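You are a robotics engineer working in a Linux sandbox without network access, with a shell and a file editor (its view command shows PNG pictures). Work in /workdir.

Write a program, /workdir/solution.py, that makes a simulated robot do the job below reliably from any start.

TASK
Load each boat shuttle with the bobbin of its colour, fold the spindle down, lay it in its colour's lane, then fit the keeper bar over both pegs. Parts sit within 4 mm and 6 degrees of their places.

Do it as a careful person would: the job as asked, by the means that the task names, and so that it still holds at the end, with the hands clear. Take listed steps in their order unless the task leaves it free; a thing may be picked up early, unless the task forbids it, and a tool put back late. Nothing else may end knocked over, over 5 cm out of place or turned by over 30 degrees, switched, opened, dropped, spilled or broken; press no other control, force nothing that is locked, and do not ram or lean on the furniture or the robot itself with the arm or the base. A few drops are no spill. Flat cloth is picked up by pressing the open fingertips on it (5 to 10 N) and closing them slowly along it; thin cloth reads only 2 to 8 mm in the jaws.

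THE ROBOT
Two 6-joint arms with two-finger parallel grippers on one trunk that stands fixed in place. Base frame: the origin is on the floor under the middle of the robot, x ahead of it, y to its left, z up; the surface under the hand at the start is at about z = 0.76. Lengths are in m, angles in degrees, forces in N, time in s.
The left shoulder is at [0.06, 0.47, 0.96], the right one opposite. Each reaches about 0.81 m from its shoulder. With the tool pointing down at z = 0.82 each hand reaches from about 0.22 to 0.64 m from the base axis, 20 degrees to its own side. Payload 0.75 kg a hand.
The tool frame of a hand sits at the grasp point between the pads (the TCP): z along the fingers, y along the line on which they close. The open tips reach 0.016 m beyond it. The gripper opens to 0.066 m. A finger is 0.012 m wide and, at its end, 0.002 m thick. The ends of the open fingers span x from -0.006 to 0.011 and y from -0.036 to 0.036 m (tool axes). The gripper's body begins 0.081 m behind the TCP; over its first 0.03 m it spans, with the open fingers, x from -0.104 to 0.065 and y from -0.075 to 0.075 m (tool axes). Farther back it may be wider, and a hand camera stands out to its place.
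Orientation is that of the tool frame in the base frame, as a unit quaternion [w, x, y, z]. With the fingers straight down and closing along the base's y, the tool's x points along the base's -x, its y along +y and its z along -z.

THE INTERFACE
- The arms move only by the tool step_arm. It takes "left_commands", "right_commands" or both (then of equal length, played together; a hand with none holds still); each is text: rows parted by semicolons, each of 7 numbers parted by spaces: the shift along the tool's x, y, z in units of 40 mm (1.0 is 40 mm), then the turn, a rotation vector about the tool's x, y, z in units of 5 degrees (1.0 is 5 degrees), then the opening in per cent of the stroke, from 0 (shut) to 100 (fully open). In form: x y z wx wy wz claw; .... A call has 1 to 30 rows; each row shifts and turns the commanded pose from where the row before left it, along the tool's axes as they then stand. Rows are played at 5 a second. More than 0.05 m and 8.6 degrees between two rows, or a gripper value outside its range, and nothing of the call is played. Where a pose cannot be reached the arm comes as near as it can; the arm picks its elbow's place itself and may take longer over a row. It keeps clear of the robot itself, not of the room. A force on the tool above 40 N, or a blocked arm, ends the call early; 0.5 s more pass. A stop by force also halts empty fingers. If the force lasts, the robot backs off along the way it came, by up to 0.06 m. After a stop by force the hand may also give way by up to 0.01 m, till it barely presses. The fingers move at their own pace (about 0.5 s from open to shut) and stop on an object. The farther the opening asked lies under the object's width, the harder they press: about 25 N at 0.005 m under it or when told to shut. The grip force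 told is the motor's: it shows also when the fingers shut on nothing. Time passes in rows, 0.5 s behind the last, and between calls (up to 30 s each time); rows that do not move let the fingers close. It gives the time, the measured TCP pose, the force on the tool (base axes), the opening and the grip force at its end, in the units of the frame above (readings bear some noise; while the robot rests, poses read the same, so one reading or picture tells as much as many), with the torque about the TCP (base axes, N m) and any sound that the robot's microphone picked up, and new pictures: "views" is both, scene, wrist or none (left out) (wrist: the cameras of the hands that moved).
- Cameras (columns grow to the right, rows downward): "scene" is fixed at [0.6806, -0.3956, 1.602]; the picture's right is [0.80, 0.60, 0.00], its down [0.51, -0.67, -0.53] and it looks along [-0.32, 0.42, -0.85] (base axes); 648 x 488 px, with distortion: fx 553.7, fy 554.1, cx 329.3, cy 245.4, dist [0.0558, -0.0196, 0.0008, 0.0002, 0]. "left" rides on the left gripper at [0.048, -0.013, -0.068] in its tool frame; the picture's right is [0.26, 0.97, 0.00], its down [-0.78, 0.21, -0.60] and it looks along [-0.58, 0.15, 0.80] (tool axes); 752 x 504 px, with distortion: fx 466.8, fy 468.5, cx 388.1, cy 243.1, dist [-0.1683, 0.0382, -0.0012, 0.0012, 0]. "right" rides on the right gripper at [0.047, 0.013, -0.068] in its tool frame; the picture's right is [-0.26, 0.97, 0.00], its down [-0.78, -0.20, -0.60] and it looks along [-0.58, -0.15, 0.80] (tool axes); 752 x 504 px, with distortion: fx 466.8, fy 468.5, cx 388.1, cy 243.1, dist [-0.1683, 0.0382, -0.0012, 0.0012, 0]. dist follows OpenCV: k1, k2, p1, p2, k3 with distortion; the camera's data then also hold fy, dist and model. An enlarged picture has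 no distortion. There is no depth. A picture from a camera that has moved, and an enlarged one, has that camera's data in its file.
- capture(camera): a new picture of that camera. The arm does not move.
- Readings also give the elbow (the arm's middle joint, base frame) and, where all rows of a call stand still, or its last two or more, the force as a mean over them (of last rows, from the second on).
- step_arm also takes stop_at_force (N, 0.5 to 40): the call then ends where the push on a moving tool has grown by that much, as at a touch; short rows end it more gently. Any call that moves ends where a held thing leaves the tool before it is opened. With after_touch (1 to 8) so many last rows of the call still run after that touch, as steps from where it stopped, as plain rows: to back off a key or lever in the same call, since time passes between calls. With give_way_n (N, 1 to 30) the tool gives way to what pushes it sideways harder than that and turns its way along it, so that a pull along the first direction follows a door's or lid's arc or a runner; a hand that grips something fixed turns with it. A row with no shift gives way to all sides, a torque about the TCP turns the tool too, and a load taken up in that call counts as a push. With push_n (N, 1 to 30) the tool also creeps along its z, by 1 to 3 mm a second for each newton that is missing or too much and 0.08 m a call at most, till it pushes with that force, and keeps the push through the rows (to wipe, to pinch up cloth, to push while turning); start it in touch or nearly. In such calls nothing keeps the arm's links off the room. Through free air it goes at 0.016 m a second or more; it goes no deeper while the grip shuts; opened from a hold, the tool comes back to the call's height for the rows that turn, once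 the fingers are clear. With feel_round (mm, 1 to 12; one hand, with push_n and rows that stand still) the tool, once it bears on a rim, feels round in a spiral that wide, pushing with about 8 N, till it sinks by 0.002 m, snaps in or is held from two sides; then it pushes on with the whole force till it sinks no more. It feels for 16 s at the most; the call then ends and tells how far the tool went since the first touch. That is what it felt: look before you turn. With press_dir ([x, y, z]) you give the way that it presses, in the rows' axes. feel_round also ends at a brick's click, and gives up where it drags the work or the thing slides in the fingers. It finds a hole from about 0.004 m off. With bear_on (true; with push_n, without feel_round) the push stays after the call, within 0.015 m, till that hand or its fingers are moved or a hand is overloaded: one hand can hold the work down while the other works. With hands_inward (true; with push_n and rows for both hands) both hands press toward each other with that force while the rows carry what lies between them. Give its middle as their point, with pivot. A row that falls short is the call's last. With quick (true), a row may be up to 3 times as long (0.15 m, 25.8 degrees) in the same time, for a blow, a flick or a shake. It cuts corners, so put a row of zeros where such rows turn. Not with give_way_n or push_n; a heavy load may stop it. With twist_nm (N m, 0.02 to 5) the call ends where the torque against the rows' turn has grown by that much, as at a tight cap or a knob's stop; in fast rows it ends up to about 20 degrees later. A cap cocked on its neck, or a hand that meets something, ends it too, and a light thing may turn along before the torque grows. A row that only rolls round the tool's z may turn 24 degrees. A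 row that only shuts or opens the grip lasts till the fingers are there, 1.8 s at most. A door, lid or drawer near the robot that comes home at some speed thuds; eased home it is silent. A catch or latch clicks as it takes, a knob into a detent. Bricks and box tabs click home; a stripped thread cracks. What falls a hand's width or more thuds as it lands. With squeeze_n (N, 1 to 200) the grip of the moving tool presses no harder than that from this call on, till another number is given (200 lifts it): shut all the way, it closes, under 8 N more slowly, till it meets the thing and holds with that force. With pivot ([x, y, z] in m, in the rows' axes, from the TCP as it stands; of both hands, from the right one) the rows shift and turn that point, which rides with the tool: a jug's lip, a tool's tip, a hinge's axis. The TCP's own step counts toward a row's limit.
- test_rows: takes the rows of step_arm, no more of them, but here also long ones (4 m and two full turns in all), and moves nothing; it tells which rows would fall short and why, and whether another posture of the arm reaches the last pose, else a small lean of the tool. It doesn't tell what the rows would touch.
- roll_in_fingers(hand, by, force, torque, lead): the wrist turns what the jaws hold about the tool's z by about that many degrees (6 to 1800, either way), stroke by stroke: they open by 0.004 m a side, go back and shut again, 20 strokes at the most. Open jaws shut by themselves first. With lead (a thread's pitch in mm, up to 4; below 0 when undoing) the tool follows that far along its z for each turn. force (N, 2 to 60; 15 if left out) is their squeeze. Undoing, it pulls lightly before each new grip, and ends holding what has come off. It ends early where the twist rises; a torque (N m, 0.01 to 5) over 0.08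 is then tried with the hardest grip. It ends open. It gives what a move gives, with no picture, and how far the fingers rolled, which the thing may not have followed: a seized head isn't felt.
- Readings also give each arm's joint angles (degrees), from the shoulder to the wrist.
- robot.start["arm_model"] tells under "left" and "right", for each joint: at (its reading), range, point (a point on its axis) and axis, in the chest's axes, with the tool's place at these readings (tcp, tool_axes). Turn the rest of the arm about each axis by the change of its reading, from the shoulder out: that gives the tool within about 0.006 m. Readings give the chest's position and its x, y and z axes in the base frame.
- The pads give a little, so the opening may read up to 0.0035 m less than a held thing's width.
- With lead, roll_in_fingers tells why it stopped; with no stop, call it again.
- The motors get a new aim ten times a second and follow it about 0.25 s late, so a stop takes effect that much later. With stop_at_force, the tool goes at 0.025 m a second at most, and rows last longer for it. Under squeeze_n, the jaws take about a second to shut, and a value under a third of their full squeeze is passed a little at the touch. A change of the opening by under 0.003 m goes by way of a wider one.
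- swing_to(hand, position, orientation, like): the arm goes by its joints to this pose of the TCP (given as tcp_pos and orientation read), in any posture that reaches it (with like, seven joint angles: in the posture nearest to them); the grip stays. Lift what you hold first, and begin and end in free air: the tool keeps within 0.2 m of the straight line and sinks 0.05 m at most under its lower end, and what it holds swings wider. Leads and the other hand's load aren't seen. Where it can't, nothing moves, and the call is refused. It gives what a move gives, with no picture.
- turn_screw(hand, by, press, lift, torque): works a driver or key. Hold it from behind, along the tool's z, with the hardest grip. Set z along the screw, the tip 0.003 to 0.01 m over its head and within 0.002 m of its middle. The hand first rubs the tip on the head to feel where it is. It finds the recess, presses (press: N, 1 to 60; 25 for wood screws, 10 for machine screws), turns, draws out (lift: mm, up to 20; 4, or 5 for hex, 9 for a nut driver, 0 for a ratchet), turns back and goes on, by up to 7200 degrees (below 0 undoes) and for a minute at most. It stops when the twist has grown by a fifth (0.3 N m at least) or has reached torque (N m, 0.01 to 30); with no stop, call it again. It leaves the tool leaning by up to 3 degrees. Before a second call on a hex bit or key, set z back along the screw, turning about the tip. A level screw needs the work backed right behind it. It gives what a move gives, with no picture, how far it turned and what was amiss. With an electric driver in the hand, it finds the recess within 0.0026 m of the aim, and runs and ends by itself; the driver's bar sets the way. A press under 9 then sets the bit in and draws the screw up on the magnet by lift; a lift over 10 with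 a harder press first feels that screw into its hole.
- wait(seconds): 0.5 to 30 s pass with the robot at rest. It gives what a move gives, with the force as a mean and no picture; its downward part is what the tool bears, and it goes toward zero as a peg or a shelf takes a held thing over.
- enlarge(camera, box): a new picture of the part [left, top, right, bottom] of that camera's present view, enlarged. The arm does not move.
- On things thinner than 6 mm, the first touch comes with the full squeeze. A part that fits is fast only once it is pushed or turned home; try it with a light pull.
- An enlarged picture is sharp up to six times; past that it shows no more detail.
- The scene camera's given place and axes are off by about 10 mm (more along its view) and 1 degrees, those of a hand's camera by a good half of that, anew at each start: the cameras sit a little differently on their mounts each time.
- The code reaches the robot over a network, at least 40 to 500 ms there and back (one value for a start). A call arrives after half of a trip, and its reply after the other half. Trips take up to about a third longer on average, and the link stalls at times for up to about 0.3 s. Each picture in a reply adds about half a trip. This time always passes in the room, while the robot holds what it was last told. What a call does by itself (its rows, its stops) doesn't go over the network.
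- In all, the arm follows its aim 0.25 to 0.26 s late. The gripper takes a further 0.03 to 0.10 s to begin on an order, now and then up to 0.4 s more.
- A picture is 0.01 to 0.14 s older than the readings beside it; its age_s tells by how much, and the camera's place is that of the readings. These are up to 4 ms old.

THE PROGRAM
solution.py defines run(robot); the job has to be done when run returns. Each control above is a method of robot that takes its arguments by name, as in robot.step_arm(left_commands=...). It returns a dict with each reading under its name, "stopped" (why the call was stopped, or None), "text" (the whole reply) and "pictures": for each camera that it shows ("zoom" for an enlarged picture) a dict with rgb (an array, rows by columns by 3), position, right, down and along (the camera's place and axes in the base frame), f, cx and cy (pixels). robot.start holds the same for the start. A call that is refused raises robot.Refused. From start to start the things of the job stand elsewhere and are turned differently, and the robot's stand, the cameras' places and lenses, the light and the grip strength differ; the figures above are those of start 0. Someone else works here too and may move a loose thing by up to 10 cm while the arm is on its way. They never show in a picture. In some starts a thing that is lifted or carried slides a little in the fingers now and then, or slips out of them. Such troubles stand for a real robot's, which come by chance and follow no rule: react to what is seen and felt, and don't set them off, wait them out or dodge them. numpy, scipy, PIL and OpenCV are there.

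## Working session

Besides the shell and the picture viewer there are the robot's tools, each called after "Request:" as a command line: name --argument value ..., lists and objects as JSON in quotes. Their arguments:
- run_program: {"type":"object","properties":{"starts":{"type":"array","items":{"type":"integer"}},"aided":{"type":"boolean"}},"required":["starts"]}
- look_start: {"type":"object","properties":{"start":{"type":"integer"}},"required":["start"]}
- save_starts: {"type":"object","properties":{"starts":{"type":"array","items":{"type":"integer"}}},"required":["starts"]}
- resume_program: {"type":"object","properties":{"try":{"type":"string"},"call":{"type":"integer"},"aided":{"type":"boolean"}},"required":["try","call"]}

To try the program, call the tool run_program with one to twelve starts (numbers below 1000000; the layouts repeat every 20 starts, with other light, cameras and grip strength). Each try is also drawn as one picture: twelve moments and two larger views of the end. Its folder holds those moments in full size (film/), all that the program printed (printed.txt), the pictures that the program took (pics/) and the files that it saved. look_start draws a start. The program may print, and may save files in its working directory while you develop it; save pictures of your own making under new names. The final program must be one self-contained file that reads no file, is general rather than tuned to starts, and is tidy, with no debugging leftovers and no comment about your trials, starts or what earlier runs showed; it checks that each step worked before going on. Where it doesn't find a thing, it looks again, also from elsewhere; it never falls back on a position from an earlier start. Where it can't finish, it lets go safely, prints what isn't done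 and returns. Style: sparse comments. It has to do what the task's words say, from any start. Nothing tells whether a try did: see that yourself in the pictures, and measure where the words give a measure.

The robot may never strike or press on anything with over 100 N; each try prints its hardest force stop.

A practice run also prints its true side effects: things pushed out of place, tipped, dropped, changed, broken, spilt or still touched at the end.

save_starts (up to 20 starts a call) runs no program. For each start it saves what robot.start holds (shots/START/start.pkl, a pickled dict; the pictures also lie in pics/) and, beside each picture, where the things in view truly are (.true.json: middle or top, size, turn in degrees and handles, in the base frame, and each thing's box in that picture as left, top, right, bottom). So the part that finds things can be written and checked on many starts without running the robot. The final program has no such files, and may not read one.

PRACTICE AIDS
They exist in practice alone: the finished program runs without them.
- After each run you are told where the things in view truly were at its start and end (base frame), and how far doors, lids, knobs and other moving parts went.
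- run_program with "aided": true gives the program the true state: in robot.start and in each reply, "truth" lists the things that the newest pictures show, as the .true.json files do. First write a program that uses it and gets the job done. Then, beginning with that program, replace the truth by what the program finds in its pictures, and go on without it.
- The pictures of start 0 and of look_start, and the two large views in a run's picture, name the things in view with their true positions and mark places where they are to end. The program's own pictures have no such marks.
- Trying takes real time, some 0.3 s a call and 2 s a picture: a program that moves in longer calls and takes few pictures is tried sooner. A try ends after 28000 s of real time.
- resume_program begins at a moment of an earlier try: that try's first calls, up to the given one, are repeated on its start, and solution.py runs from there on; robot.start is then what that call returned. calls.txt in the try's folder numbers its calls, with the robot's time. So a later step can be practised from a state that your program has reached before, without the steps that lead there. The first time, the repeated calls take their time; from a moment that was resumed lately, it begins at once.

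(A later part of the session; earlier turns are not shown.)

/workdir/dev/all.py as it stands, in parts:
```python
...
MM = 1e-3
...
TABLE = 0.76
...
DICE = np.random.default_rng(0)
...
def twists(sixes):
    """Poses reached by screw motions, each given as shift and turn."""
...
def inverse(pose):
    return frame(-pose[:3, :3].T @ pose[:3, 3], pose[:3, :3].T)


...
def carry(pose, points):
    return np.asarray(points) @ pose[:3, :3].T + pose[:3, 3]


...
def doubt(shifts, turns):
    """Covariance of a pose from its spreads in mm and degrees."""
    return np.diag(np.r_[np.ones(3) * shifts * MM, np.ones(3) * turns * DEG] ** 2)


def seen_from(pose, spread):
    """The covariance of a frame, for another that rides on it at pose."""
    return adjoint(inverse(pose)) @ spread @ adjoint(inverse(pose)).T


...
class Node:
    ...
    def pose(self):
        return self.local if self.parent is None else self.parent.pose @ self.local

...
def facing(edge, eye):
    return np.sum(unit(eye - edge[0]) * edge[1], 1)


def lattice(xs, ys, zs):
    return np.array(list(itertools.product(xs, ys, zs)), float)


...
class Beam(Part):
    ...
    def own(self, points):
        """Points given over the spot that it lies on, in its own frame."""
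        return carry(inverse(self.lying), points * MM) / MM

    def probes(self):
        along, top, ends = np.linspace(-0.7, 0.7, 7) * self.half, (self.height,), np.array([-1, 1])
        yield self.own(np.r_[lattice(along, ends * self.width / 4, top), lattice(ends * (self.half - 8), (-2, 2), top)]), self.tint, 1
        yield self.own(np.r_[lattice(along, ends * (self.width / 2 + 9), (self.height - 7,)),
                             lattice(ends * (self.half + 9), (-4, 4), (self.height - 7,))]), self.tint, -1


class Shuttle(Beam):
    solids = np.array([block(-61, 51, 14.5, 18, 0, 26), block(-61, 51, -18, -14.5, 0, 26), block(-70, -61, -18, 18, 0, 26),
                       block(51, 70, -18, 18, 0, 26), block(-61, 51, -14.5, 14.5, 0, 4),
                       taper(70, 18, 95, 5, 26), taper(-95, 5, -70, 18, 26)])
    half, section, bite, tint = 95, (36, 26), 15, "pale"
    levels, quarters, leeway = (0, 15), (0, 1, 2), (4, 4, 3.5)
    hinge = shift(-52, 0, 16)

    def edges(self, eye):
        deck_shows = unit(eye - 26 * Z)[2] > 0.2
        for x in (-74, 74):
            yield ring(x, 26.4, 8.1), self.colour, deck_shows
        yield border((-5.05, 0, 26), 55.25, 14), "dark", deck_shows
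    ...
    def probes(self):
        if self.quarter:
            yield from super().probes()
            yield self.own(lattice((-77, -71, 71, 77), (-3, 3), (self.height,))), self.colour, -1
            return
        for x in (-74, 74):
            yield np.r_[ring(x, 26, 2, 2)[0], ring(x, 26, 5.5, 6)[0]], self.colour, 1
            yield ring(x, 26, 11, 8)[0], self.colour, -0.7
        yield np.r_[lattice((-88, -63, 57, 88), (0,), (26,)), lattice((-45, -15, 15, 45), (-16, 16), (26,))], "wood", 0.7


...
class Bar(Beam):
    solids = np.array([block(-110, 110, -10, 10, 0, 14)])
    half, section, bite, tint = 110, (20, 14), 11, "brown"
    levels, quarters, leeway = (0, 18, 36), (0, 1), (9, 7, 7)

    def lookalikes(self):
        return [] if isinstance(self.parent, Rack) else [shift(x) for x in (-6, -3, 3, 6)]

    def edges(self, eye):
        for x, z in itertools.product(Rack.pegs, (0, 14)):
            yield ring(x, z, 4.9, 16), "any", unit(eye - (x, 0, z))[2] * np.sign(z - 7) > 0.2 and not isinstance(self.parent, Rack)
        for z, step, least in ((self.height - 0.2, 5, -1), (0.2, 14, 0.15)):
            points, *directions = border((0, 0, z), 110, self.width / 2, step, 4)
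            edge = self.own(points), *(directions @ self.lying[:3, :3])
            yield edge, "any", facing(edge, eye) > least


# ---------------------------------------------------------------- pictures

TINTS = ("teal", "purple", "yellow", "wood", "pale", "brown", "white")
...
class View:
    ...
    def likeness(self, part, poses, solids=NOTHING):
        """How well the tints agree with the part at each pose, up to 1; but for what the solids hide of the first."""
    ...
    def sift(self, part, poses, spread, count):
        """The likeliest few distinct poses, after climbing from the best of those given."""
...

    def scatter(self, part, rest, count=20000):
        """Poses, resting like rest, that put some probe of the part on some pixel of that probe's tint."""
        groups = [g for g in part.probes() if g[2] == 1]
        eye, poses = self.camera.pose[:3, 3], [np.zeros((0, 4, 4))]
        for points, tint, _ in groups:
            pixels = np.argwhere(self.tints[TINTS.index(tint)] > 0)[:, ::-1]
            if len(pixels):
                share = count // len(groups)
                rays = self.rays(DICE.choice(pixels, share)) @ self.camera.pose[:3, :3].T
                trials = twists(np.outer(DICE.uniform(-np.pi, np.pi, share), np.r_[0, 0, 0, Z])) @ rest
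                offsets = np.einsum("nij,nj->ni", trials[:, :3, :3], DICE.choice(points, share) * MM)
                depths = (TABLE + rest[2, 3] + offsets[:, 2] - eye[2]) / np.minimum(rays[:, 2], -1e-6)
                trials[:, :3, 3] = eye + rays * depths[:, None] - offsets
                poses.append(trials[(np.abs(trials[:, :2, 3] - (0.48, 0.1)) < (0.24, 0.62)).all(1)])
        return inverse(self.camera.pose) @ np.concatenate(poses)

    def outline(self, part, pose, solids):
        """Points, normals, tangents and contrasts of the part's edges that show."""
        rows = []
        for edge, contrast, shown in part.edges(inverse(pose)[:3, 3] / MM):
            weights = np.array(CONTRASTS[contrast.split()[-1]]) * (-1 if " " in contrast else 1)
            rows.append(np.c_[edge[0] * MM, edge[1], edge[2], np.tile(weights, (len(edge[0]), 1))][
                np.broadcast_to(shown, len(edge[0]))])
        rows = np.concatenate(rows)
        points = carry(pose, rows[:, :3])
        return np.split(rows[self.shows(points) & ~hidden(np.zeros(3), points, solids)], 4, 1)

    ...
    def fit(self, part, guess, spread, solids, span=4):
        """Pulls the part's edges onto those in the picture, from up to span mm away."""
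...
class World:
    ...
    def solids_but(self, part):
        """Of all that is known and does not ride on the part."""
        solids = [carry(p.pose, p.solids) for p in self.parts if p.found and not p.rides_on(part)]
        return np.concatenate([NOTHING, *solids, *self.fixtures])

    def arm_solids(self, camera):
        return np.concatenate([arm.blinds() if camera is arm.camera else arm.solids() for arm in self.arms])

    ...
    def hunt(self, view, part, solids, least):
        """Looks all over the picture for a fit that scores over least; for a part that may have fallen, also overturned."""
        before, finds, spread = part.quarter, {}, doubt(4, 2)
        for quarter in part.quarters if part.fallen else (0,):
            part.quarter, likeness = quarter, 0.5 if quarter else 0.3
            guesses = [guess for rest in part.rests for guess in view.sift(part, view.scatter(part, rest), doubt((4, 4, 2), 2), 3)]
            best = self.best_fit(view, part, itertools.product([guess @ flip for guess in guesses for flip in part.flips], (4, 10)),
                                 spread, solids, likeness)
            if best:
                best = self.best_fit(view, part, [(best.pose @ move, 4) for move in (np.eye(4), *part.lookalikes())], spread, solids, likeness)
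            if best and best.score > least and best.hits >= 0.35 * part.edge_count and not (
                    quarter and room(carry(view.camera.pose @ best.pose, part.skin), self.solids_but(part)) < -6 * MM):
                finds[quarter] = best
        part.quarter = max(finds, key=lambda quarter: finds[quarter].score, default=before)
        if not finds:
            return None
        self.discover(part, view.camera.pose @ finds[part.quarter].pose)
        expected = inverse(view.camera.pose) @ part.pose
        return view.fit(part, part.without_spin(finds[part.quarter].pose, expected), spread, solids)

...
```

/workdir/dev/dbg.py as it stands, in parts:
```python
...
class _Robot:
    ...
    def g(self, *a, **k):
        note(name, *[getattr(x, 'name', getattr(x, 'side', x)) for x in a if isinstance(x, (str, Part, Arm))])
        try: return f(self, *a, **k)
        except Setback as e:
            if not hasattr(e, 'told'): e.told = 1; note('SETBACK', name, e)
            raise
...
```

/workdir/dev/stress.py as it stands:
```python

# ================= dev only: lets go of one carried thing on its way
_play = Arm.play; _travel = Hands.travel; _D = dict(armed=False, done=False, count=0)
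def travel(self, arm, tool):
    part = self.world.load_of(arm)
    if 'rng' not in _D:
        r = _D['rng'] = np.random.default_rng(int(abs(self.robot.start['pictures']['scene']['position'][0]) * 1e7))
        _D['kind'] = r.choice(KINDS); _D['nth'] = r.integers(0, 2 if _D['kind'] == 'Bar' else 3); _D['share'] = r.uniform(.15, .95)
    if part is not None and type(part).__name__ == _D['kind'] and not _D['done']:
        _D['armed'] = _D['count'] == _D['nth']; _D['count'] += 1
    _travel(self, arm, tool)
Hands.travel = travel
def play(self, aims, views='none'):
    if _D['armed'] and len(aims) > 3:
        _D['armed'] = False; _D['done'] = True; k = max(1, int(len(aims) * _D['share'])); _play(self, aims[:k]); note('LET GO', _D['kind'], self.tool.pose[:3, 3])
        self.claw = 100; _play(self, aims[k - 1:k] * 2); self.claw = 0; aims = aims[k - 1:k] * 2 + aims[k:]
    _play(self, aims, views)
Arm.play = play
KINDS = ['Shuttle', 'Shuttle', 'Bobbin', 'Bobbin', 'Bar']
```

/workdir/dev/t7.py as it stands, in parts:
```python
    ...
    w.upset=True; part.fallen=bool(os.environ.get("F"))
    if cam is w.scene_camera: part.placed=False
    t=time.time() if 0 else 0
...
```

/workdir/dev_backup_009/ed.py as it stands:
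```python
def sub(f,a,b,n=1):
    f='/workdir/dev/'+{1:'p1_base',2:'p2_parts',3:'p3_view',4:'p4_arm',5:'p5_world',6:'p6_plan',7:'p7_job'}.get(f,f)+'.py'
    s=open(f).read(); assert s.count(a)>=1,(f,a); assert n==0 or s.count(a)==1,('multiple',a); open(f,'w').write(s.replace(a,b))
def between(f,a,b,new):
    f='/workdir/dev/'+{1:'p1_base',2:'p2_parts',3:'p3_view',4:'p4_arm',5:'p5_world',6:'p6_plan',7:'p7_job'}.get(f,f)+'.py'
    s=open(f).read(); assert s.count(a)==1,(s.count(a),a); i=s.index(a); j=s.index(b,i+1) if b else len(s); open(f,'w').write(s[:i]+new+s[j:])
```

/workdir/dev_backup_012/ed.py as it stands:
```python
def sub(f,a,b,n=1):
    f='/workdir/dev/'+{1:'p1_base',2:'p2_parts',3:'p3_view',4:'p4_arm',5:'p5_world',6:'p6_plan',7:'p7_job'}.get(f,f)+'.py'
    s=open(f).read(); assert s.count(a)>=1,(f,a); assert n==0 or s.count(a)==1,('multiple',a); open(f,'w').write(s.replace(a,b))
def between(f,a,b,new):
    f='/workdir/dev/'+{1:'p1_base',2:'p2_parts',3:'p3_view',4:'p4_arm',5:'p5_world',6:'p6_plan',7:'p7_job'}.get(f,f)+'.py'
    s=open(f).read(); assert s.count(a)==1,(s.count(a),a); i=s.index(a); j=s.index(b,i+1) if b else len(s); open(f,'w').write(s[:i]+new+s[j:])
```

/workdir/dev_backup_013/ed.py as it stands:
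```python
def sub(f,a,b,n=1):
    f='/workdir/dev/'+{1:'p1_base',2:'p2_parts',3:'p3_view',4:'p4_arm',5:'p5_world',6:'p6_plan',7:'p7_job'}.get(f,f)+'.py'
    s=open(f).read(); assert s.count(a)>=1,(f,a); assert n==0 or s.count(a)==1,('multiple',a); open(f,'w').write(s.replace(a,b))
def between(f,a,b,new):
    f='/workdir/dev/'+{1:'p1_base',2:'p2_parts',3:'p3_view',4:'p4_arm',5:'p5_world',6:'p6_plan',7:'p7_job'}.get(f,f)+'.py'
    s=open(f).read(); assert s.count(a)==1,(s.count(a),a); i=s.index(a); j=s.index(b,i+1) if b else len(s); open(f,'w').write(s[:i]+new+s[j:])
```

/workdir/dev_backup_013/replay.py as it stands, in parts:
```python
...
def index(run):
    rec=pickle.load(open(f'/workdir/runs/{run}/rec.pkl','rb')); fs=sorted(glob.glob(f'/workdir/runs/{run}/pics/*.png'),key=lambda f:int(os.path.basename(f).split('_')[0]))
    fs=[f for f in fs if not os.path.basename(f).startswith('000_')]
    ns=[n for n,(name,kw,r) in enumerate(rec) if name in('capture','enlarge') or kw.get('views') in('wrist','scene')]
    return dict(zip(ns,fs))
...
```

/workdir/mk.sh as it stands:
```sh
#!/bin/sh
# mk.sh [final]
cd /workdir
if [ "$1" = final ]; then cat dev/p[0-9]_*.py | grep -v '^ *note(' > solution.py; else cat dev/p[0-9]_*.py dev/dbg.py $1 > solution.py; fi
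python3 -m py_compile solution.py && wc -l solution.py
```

View /workdir/v/a.png

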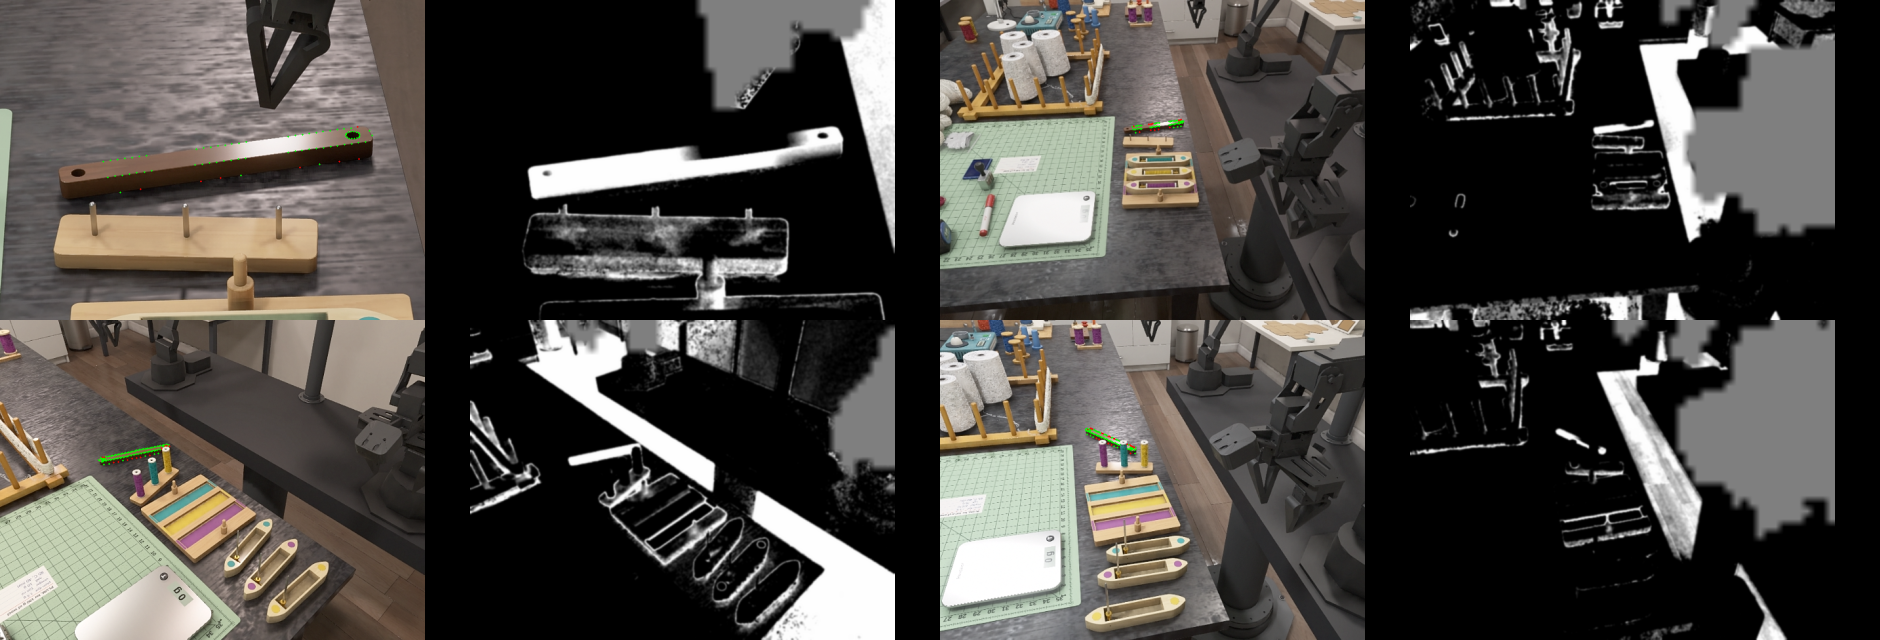

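```bash
cd /workdir/dev && cat > e5.py <<'EOF'
from ed import *
between(2,"    def probes(self):\n        along, top, ends","\n\nclass Shuttle",'''    def blank_probes(self, tint, depth, margin):
        """For a plain body: probes at a depth under its top, and others by a margin beside it."""
        along, ends = np.linspace(-0.7, 0.7, 7) * self.half, np.array([-1, 1])
        inside, outside = (self.height - depth,), (self.height - 7,)
        yield self.own(np.r_[lattice(along, ends * self.width / 4, inside), lattice(ends * (self.half - 7), (-2, 2), inside)]), tint, 1
        yield self.own(np.r_[lattice(along, ends * (self.width / 2 + margin), outside),
                             lattice(ends * (self.half + margin), (-4, 4), outside)]), tint, -1
''')
sub(2,"            yield from super().probes()\n","            yield from self.blank_probes(\"pale\", 0, 9)\n")
sub(2,'half, section, bite, tint = 95, (36, 26), 15, "pale"','half, section, bite = 95, (36, 26), 15')
sub(2,'half, section, bite, tint = 110, (20, 14), 11, "brown"','half, section, bite = 110, (20, 14), 11')
sub(2,'''            yield edge, "any", facing(edge, eye) > least''','''            yield edge, "any", facing(edge, eye) > least

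    def probes(self):
        return self.blank_probes("brown", 4, 16)''')
EOF
python3 e5.py; cd ..; ./mk.sh; python3 dev/t12.py bar brown 014_start37:306 014_start37:304 011_start9:6 013_start22:6 | cut -c1-60; python3 dev/t7.py 014_start37 bar 3 6 7 8 9 304 306 319 340; F=1 python3 dev/t7.py 014_start37 bar 3 304 306 319 340 351; python3 dev/t11.py
```

```text
1929 solution.py
014_start37:306 likeness [0.81 0.8 ] 121 135 [[16, 21, 61], 
014_start37:304 likeness [0.63 0.6 ] 110 135 [[17, 20, 71], 
011_start9:6 likeness [0.51 0.49] 111 135 [[21, 52, 51], [22
013_start22:6 likeness [0.62 0.58] 104 136 [[23, 14, 68], [8
3 scene q 0 None [0. 0. 0.] [([0.439, -0.197, 0.767], 8.0)]
6 scene q 0 None [0. 0. 0.] [([0.439, -0.197, 0.767], 8.0)]
7 zoom q 0 None [0. 0. 0.] [([0.439, -0.197, 0.767], 8.0)]
8 zoom q 0 (np.int64(98), 135) [ 0.43 -0.2   0.76] [([0.439, -0.197, 0.767], 8.0)]
9 zoom q 0 None [ 0.43 -0.2   0.76] [([0.439, -0.197, 0.767], 8.0)]
304 scene q 0 None [ 0.43 -0.2   0.76] [([0.439, -0.197, 0.767], 8.0)]
306 zoom q 0 (np.int64(120), 135) [ 0.43 -0.2   0.76] [([0.439, -0.197, 0.767], 8.0)]
319 zoom q 0 None [ 0.43 -0.2   0.76] [([0.445, -0.187, 0.767], 7.0)]
340 zoom q 0 (np.int64(122), 135) [ 0.43 -0.19  0.76] [([0.445, -0.187, 0.767], 7.0)]
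3 scene q 0 None [0. 0. 0.] [([0.439, -0.197, 0.767], 8.0)]
304 scene q 0 (np.int64(100), 135) [ 0.44 -0.18  0.76] [([0.439, -0.197, 0.767], 8.0)]
306 zoom q 0 (np.int64(119), 135) [ 0.43 -0.19  0.76] [([0.439, -0.197, 0.767], 8.0)]
319 zoom q 0 (np.int64(123), 135) [ 0.44 -0.18  0.76] [([0.445, -0.187, 0.767], 7.0)]
340 zoom q 0 (np.int64(120), 135) [ 0.44 -0.18  0.76] [([0.445, -0.187, 0.767], 7.0)]
351 zoom q 0 (np.int64(102), 135) [ 0.43 -0.17  0.77] [([0.445, -0.187, 0.767], 7.0)]
39
010_start2 yi(3,-1,1;0.68) ti(12,-1,1;0.85)
010_start7 NO RACK
011_start3 yi(2,10,3;0.94) ti(1,7,3;0.95) pi(-1,7,3;0.96)
012_start21 yl[MISS]
012_start24 yl[MISS]
012_start27 yi(4,5,3;0.96)
013_start22 yi(2,7,2;0.95) ba[MISS]
014_start32 yi(4,6,2;0.95) ba(3,-7,-2;0.88)
014_start37 yi(2,11,3;0.92) pi(1,8,1;0.95) ba[MISS]
```

```bash
cd /workdir/dev && cat > e6.py <<'EOF'
from ed import *
between(3,"    def scatter(self","    def outline(",'''    def scatter(self, part, rest, count=25000):
        """Poses, resting like rest, that put some probe of the part on some pixel of that probe's tint."""
        groups = [g for g in part.probes() if g[2] == 1]
        eye, poses = self.camera.pose[:3, 3], [np.zeros((0, 4, 4))]
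        for points, tint, _ in groups:
            rays = self.rays(DICE.permutation(np.argwhere(self.tints[TINTS.index(tint)] > 0))[:count, ::-1]) @ self.camera.pose[:3, :3].T
            rays /= np.maximum(-rays[:, 2:], 1e-6)
            rays = rays[(np.abs(eye + rays * (eye[2] - TABLE - 20 * MM) - REACHED[0])[:, :2] < REACHED[1]).all(1)]
            if len(rays):
                share = count // len(groups)
                trials = twists(np.outer(DICE.uniform(-np.pi, np.pi, share), np.r_[0, 0, 0, Z])) @ rest
                offsets = np.einsum("nij,nj->ni", trials[:, :3, :3], DICE.choice(points, share) * MM)
                trials[:, :3, 3] = eye + DICE.choice(rays, share) * (eye[2] - TABLE - rest[2, 3] - offsets[:, 2:]) - offsets
                poses.append(trials)
        return inverse(self.camera.pose) @ np.concatenate(poses)

''')
sub(3,"(np.abs(eye + rays * (eye[2] - TABLE - 20 * MM) - REACHED[0])[:, :2] < REACHED[1]).all(1)]","(np.abs((eye + rays * (eye[2] - TABLE - 20 * MM))[:, :2] - (0.48, 0.1)) < (0.25, 0.62)).all(1)]")
sub(5,"doubt((4, 4, 2), 2), 3)]","doubt((4, 4, 2), 2), 4)]")
EOF
python3 e6.py; cd ..; ./mk.sh;  python3 dev/t7.py 014_start37 bar 3 6 7 8 9 304 306 319 340 351; F=1 python3 dev/t7.py 014_start37 bar 3 304 306 319 340 351; time python3 dev/t11.py
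```

```text
1929 solution.py
3 scene q 0 None [0. 0. 0.] [([0.439, -0.197, 0.767], 8.0)]
6 scene q 0 None [0. 0. 0.] [([0.439, -0.197, 0.767], 8.0)]
7 zoom q 0 None [0. 0. 0.] [([0.439, -0.197, 0.767], 8.0)]
8 zoom q 0 (np.int64(93), 135) [ 0.43 -0.2   0.76] [([0.439, -0.197, 0.767], 8.0)]
9 zoom q 0 None [ 0.43 -0.2   0.76] [([0.439, -0.197, 0.767], 8.0)]
304 scene q 0 None [ 0.43 -0.2   0.76] [([0.439, -0.197, 0.767], 8.0)]
306 zoom q 0 (np.int64(122), 135) [ 0.43 -0.2   0.76] [([0.439, -0.197, 0.767], 8.0)]
319 zoom q 0 None [ 0.43 -0.2   0.76] [([0.445, -0.187, 0.767], 7.0)]
340 zoom q 0 (np.int64(121), 135) [ 0.44 -0.19  0.76] [([0.445, -0.187, 0.767], 7.0)]
351 zoom q 0 None [ 0.44 -0.19  0.76] [([0.445, -0.187, 0.767], 7.0)]
3 scene q 0 None [0. 0. 0.] [([0.439, -0.197, 0.767], 8.0)]
304 scene q 0 (np.int64(99), 135) [ 0.44 -0.18  0.76] [([0.439, -0.197, 0.767], 8.0)]
306 zoom q 0 (np.int64(119), 135) [ 0.43 -0.19  0.76] [([0.439, -0.197, 0.767], 8.0)]
319 zoom q 0 None [ 0.43 -0.19  0.76] [([0.445, -0.187, 0.767], 7.0)]
340 zoom q 0 (np.int64(118), 135) [ 0.44 -0.18  0.76] [([0.445, -0.187, 0.767], 7.0)]
351 zoom q 0 (np.int64(104), 135) [ 0.44 -0.17  0.77] [([0.445, -0.187, 0.767], 7.0)]
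39
010_start2 yi(3,-0,1;0.67) ti(12,-1,1;0.88)
010_start7 NO RACK
011_start3 yi(2,10,3;0.94) ba(-1,4,1;0.79)
012_start21 yl[MISS]
012_start24 yl(1,-6,3;0.87)
012_start27 yi(5,5,3;0.96)
013_start22 yi(2,7,2;0.94) pi(1,7,3;0.96) ba(-15,29,4;0.78)
013_start30 yi(3,-1,1;0.79)
013_start31 ba(8,8,5;0.82)
013_start35 yl[MISS]
014_start32 yi(4,6,2;0.96)
014_start37 yi(2,10,2;0.92) pi(1,7,1;0.96) ba[MISS]
real	2m12.955s
user	4m5.476s
sys	0m11.147s
```

```bash
cd /workdir && cat >> dev/t12.py <<'EOF'
if os.environ.get('H'):
    part.placed=False; T=cam.pose@s.pose
    so=carry(inverse(cam.pose),np.concatenate([w.solids_but(part),w.arm_solids(cam)]))
    print('true fit w/ solids',vars(v.fit(part,s.pose,doubt(4,2),so))['hits'],part.edge_count,T[:3,3])
    for g in v.sift(part,v.scatter(part,part.rests[0]),doubt((4,4,2),2),6):
        print(carry(inverse(T)@cam.pose@g,0*X)/MM,(cam.pose@g)[2,:3],v.likeness(part,g[None]),[(f.hits,f.points,carry(inverse(T)@cam.pose@f.pose,0*X)/MM) for f in [v.fit(part,g,doubt(4,2),so,sp) for sp in(4,10)]])
EOF
H=1 python3 dev/t12.py bar brown 014_start37:319 | cut -c1-200
```

```text
014_start37:319 likeness [0.83 0.83] 122 135 [[17, 19, 72], [12, 4, 94], [15, 11, 84], [20, 34, 54], [21, 43, 49], [21, 43, 47], [22, 43, 48], [21, 41, 40], [22, 44, 44]]
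true fit w/ solids 73 135 [ 0.44 -0.18  0.76]
[ 2.05  5.98 -0.69] [ 0.08 -0.08  0.99] [0.99] [(np.int64(14), 82, array([ 2.16,  6.89, -0.02])), (np.int64(17), 82, array([ 2.41,  6.48, -0.76]))]
[-1.58 -0.24 -4.91] [ 0.02 -0.09  1.  ] [0.98] [(np.int64(18), 80, array([-0.35, -0.81, -5.09])), (np.int64(13), 81, array([ 0.49, -0.08, -4.43]))]
[ 6.73  2.19 -2.98] [-0.02  0.04  1.  ] [0.97] [(np.int64(14), 93, array([ 8.21,  1.82, -3.57])), (np.int64(14), 93, array([ 8.19,  1.98, -3.64]))]
[ 3.86 13.44  4.76] [-0.07  0.03  1.  ] [0.97] [(np.int64(16), 81, array([ 2.41, 13.69,  4.44])), (np.int64(73), 82, array([ 1.56, 10.31,  6.69]))]
[-4.36  7.46  0.04] [ 0.09 -0.04  1.  ] [0.94] [(np.int64(16), 82, array([-5.74,  7.17, -0.2 ])), (np.int64(15), 84, array([-7.43,  8.72, -0.06]))]
[14.03  1.54 -2.19] [ 0.01 -0.07  1.  ] [0.87] [(np.int64(21), 99, array([17.96,  1.7 , -2.32])), (np.int64(12), 93, array([ 8.43,  2.34, -3.2 ]))]
```

```bash
cd /workdir/dev && cat > e7.py <<'EOF'
from ed import *
sub(5,"            guesses = [guess for rest in part.rests for guess in view.sift(part, view.scatter(part, rest), doubt((4, 4, 2), 2), 4)]\n",
'''            guesses = []
            for rest in part.rests:
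                propped = rest[2, 3] > part.rests[0][2, 3]
                steps = seen_from(rest, doubt((4, 4, 2), 2) if propped else doubt((4, 4, 0.5), (0.3, 0.3, 2)))
                guesses += view.sift(part, view.scatter(part, rest), steps, 4)
''')
EOF
python3 e7.py; cd ..; ./mk.sh; sed -i 's/    if cam is w.scene_camera: part.placed=False/    if cam is w.scene_camera: part.placed=False\n    if n>100:\n        for b in w.bobbins.values(): b.placed=False/' dev/t7.py; python3 dev/t7.py 014_start37 bar 3 6 7 8 9 304 306 319 340 351; F=1 python3 dev/t7.py 014_start37 bar 3 304 306 319 340 351; time python3 dev/t11.py
```

```text
1933 solution.py
3 scene q 0 None [0. 0. 0.] [([0.439, -0.197, 0.767], 8.0)]
6 scene q 0 None [0. 0. 0.] [([0.439, -0.197, 0.767], 8.0)]
7 zoom q 0 None [0. 0. 0.] [([0.439, -0.197, 0.767], 8.0)]
8 zoom q 0 (np.int64(92), 135) [ 0.43 -0.2   0.76] [([0.439, -0.197, 0.767], 8.0)]
9 zoom q 0 None [ 0.43 -0.2   0.76] [([0.439, -0.197, 0.767], 8.0)]
304 scene q 0 None [ 0.43 -0.2   0.76] [([0.439, -0.197, 0.767], 8.0)]
306 zoom q 0 (np.int64(120), 135) [ 0.43 -0.2   0.76] [([0.439, -0.197, 0.767], 8.0)]
319 zoom q 0 (np.int64(122), 135) [ 0.44 -0.19  0.76] [([0.445, -0.187, 0.767], 7.0)]
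340 zoom q 0 (np.int64(120), 135) [ 0.44 -0.19  0.76] [([0.445, -0.187, 0.767], 7.0)]
351 zoom q 0 (np.int64(120), 135) [ 0.44 -0.19  0.76] [([0.445, -0.187, 0.767], 7.0)]
3 scene q 0 None [0. 0. 0.] [([0.439, -0.197, 0.767], 8.0)]
304 scene q 0 (np.int64(98), 135) [ 0.44 -0.18  0.76] [([0.439, -0.197, 0.767], 8.0)]
306 zoom q 0 (np.int64(119), 135) [ 0.43 -0.19  0.76] [([0.439, -0.197, 0.767], 8.0)]
319 zoom q 0 (np.int64(119), 135) [ 0.44 -0.18  0.76] [([0.445, -0.187, 0.767], 7.0)]
340 zoom q 0 (np.int64(119), 135) [ 0.44 -0.18  0.76] [([0.445, -0.187, 0.767], 7.0)]
351 zoom q 0 (np.int64(120), 135) [ 0.44 -0.18  0.76] [([0.445, -0.187, 0.767], 7.0)]
39
010_start2 yi(1,-0,1;0.66) ti(-2,1,1;0.78)
010_start7 NO RACK
011_start3 yi(2,9,3;0.94)
011_start9 ba[MISS]
012_start21 yl[MISS]
012_start24 yl(-1,-6,4;0.88)
012_start26 yl(-1,10,-4;1.00) tl(-1,8,-2;0.98) pl(-1,9,-3;1.00) ba(-2,-9,5;0.87)
012_start27 yi(4,5,3;0.97)
013_start22 yi(3,7,3;0.96) ba[MISS]
013_start30 yi(3,-2,1;0.79)
013_start35 yl[MISS]
013_start36 yi(4,5,2;0.95)
014_start32 ba(3,-7,-2;0.88)
014_start37 yi(2,9,2;0.91) pi(1,8,2;0.96) ba[MISS]
014_start40 pi(-7,-1,-0;0.97) ba(-11,4,-5;0.98)
real	2m12.317s
user	4m3.501s
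sys	0m10.859s
```

```bash
cd /workdir && ./mk.sh dev/stress.py
```

```text
1952 solution.py
```

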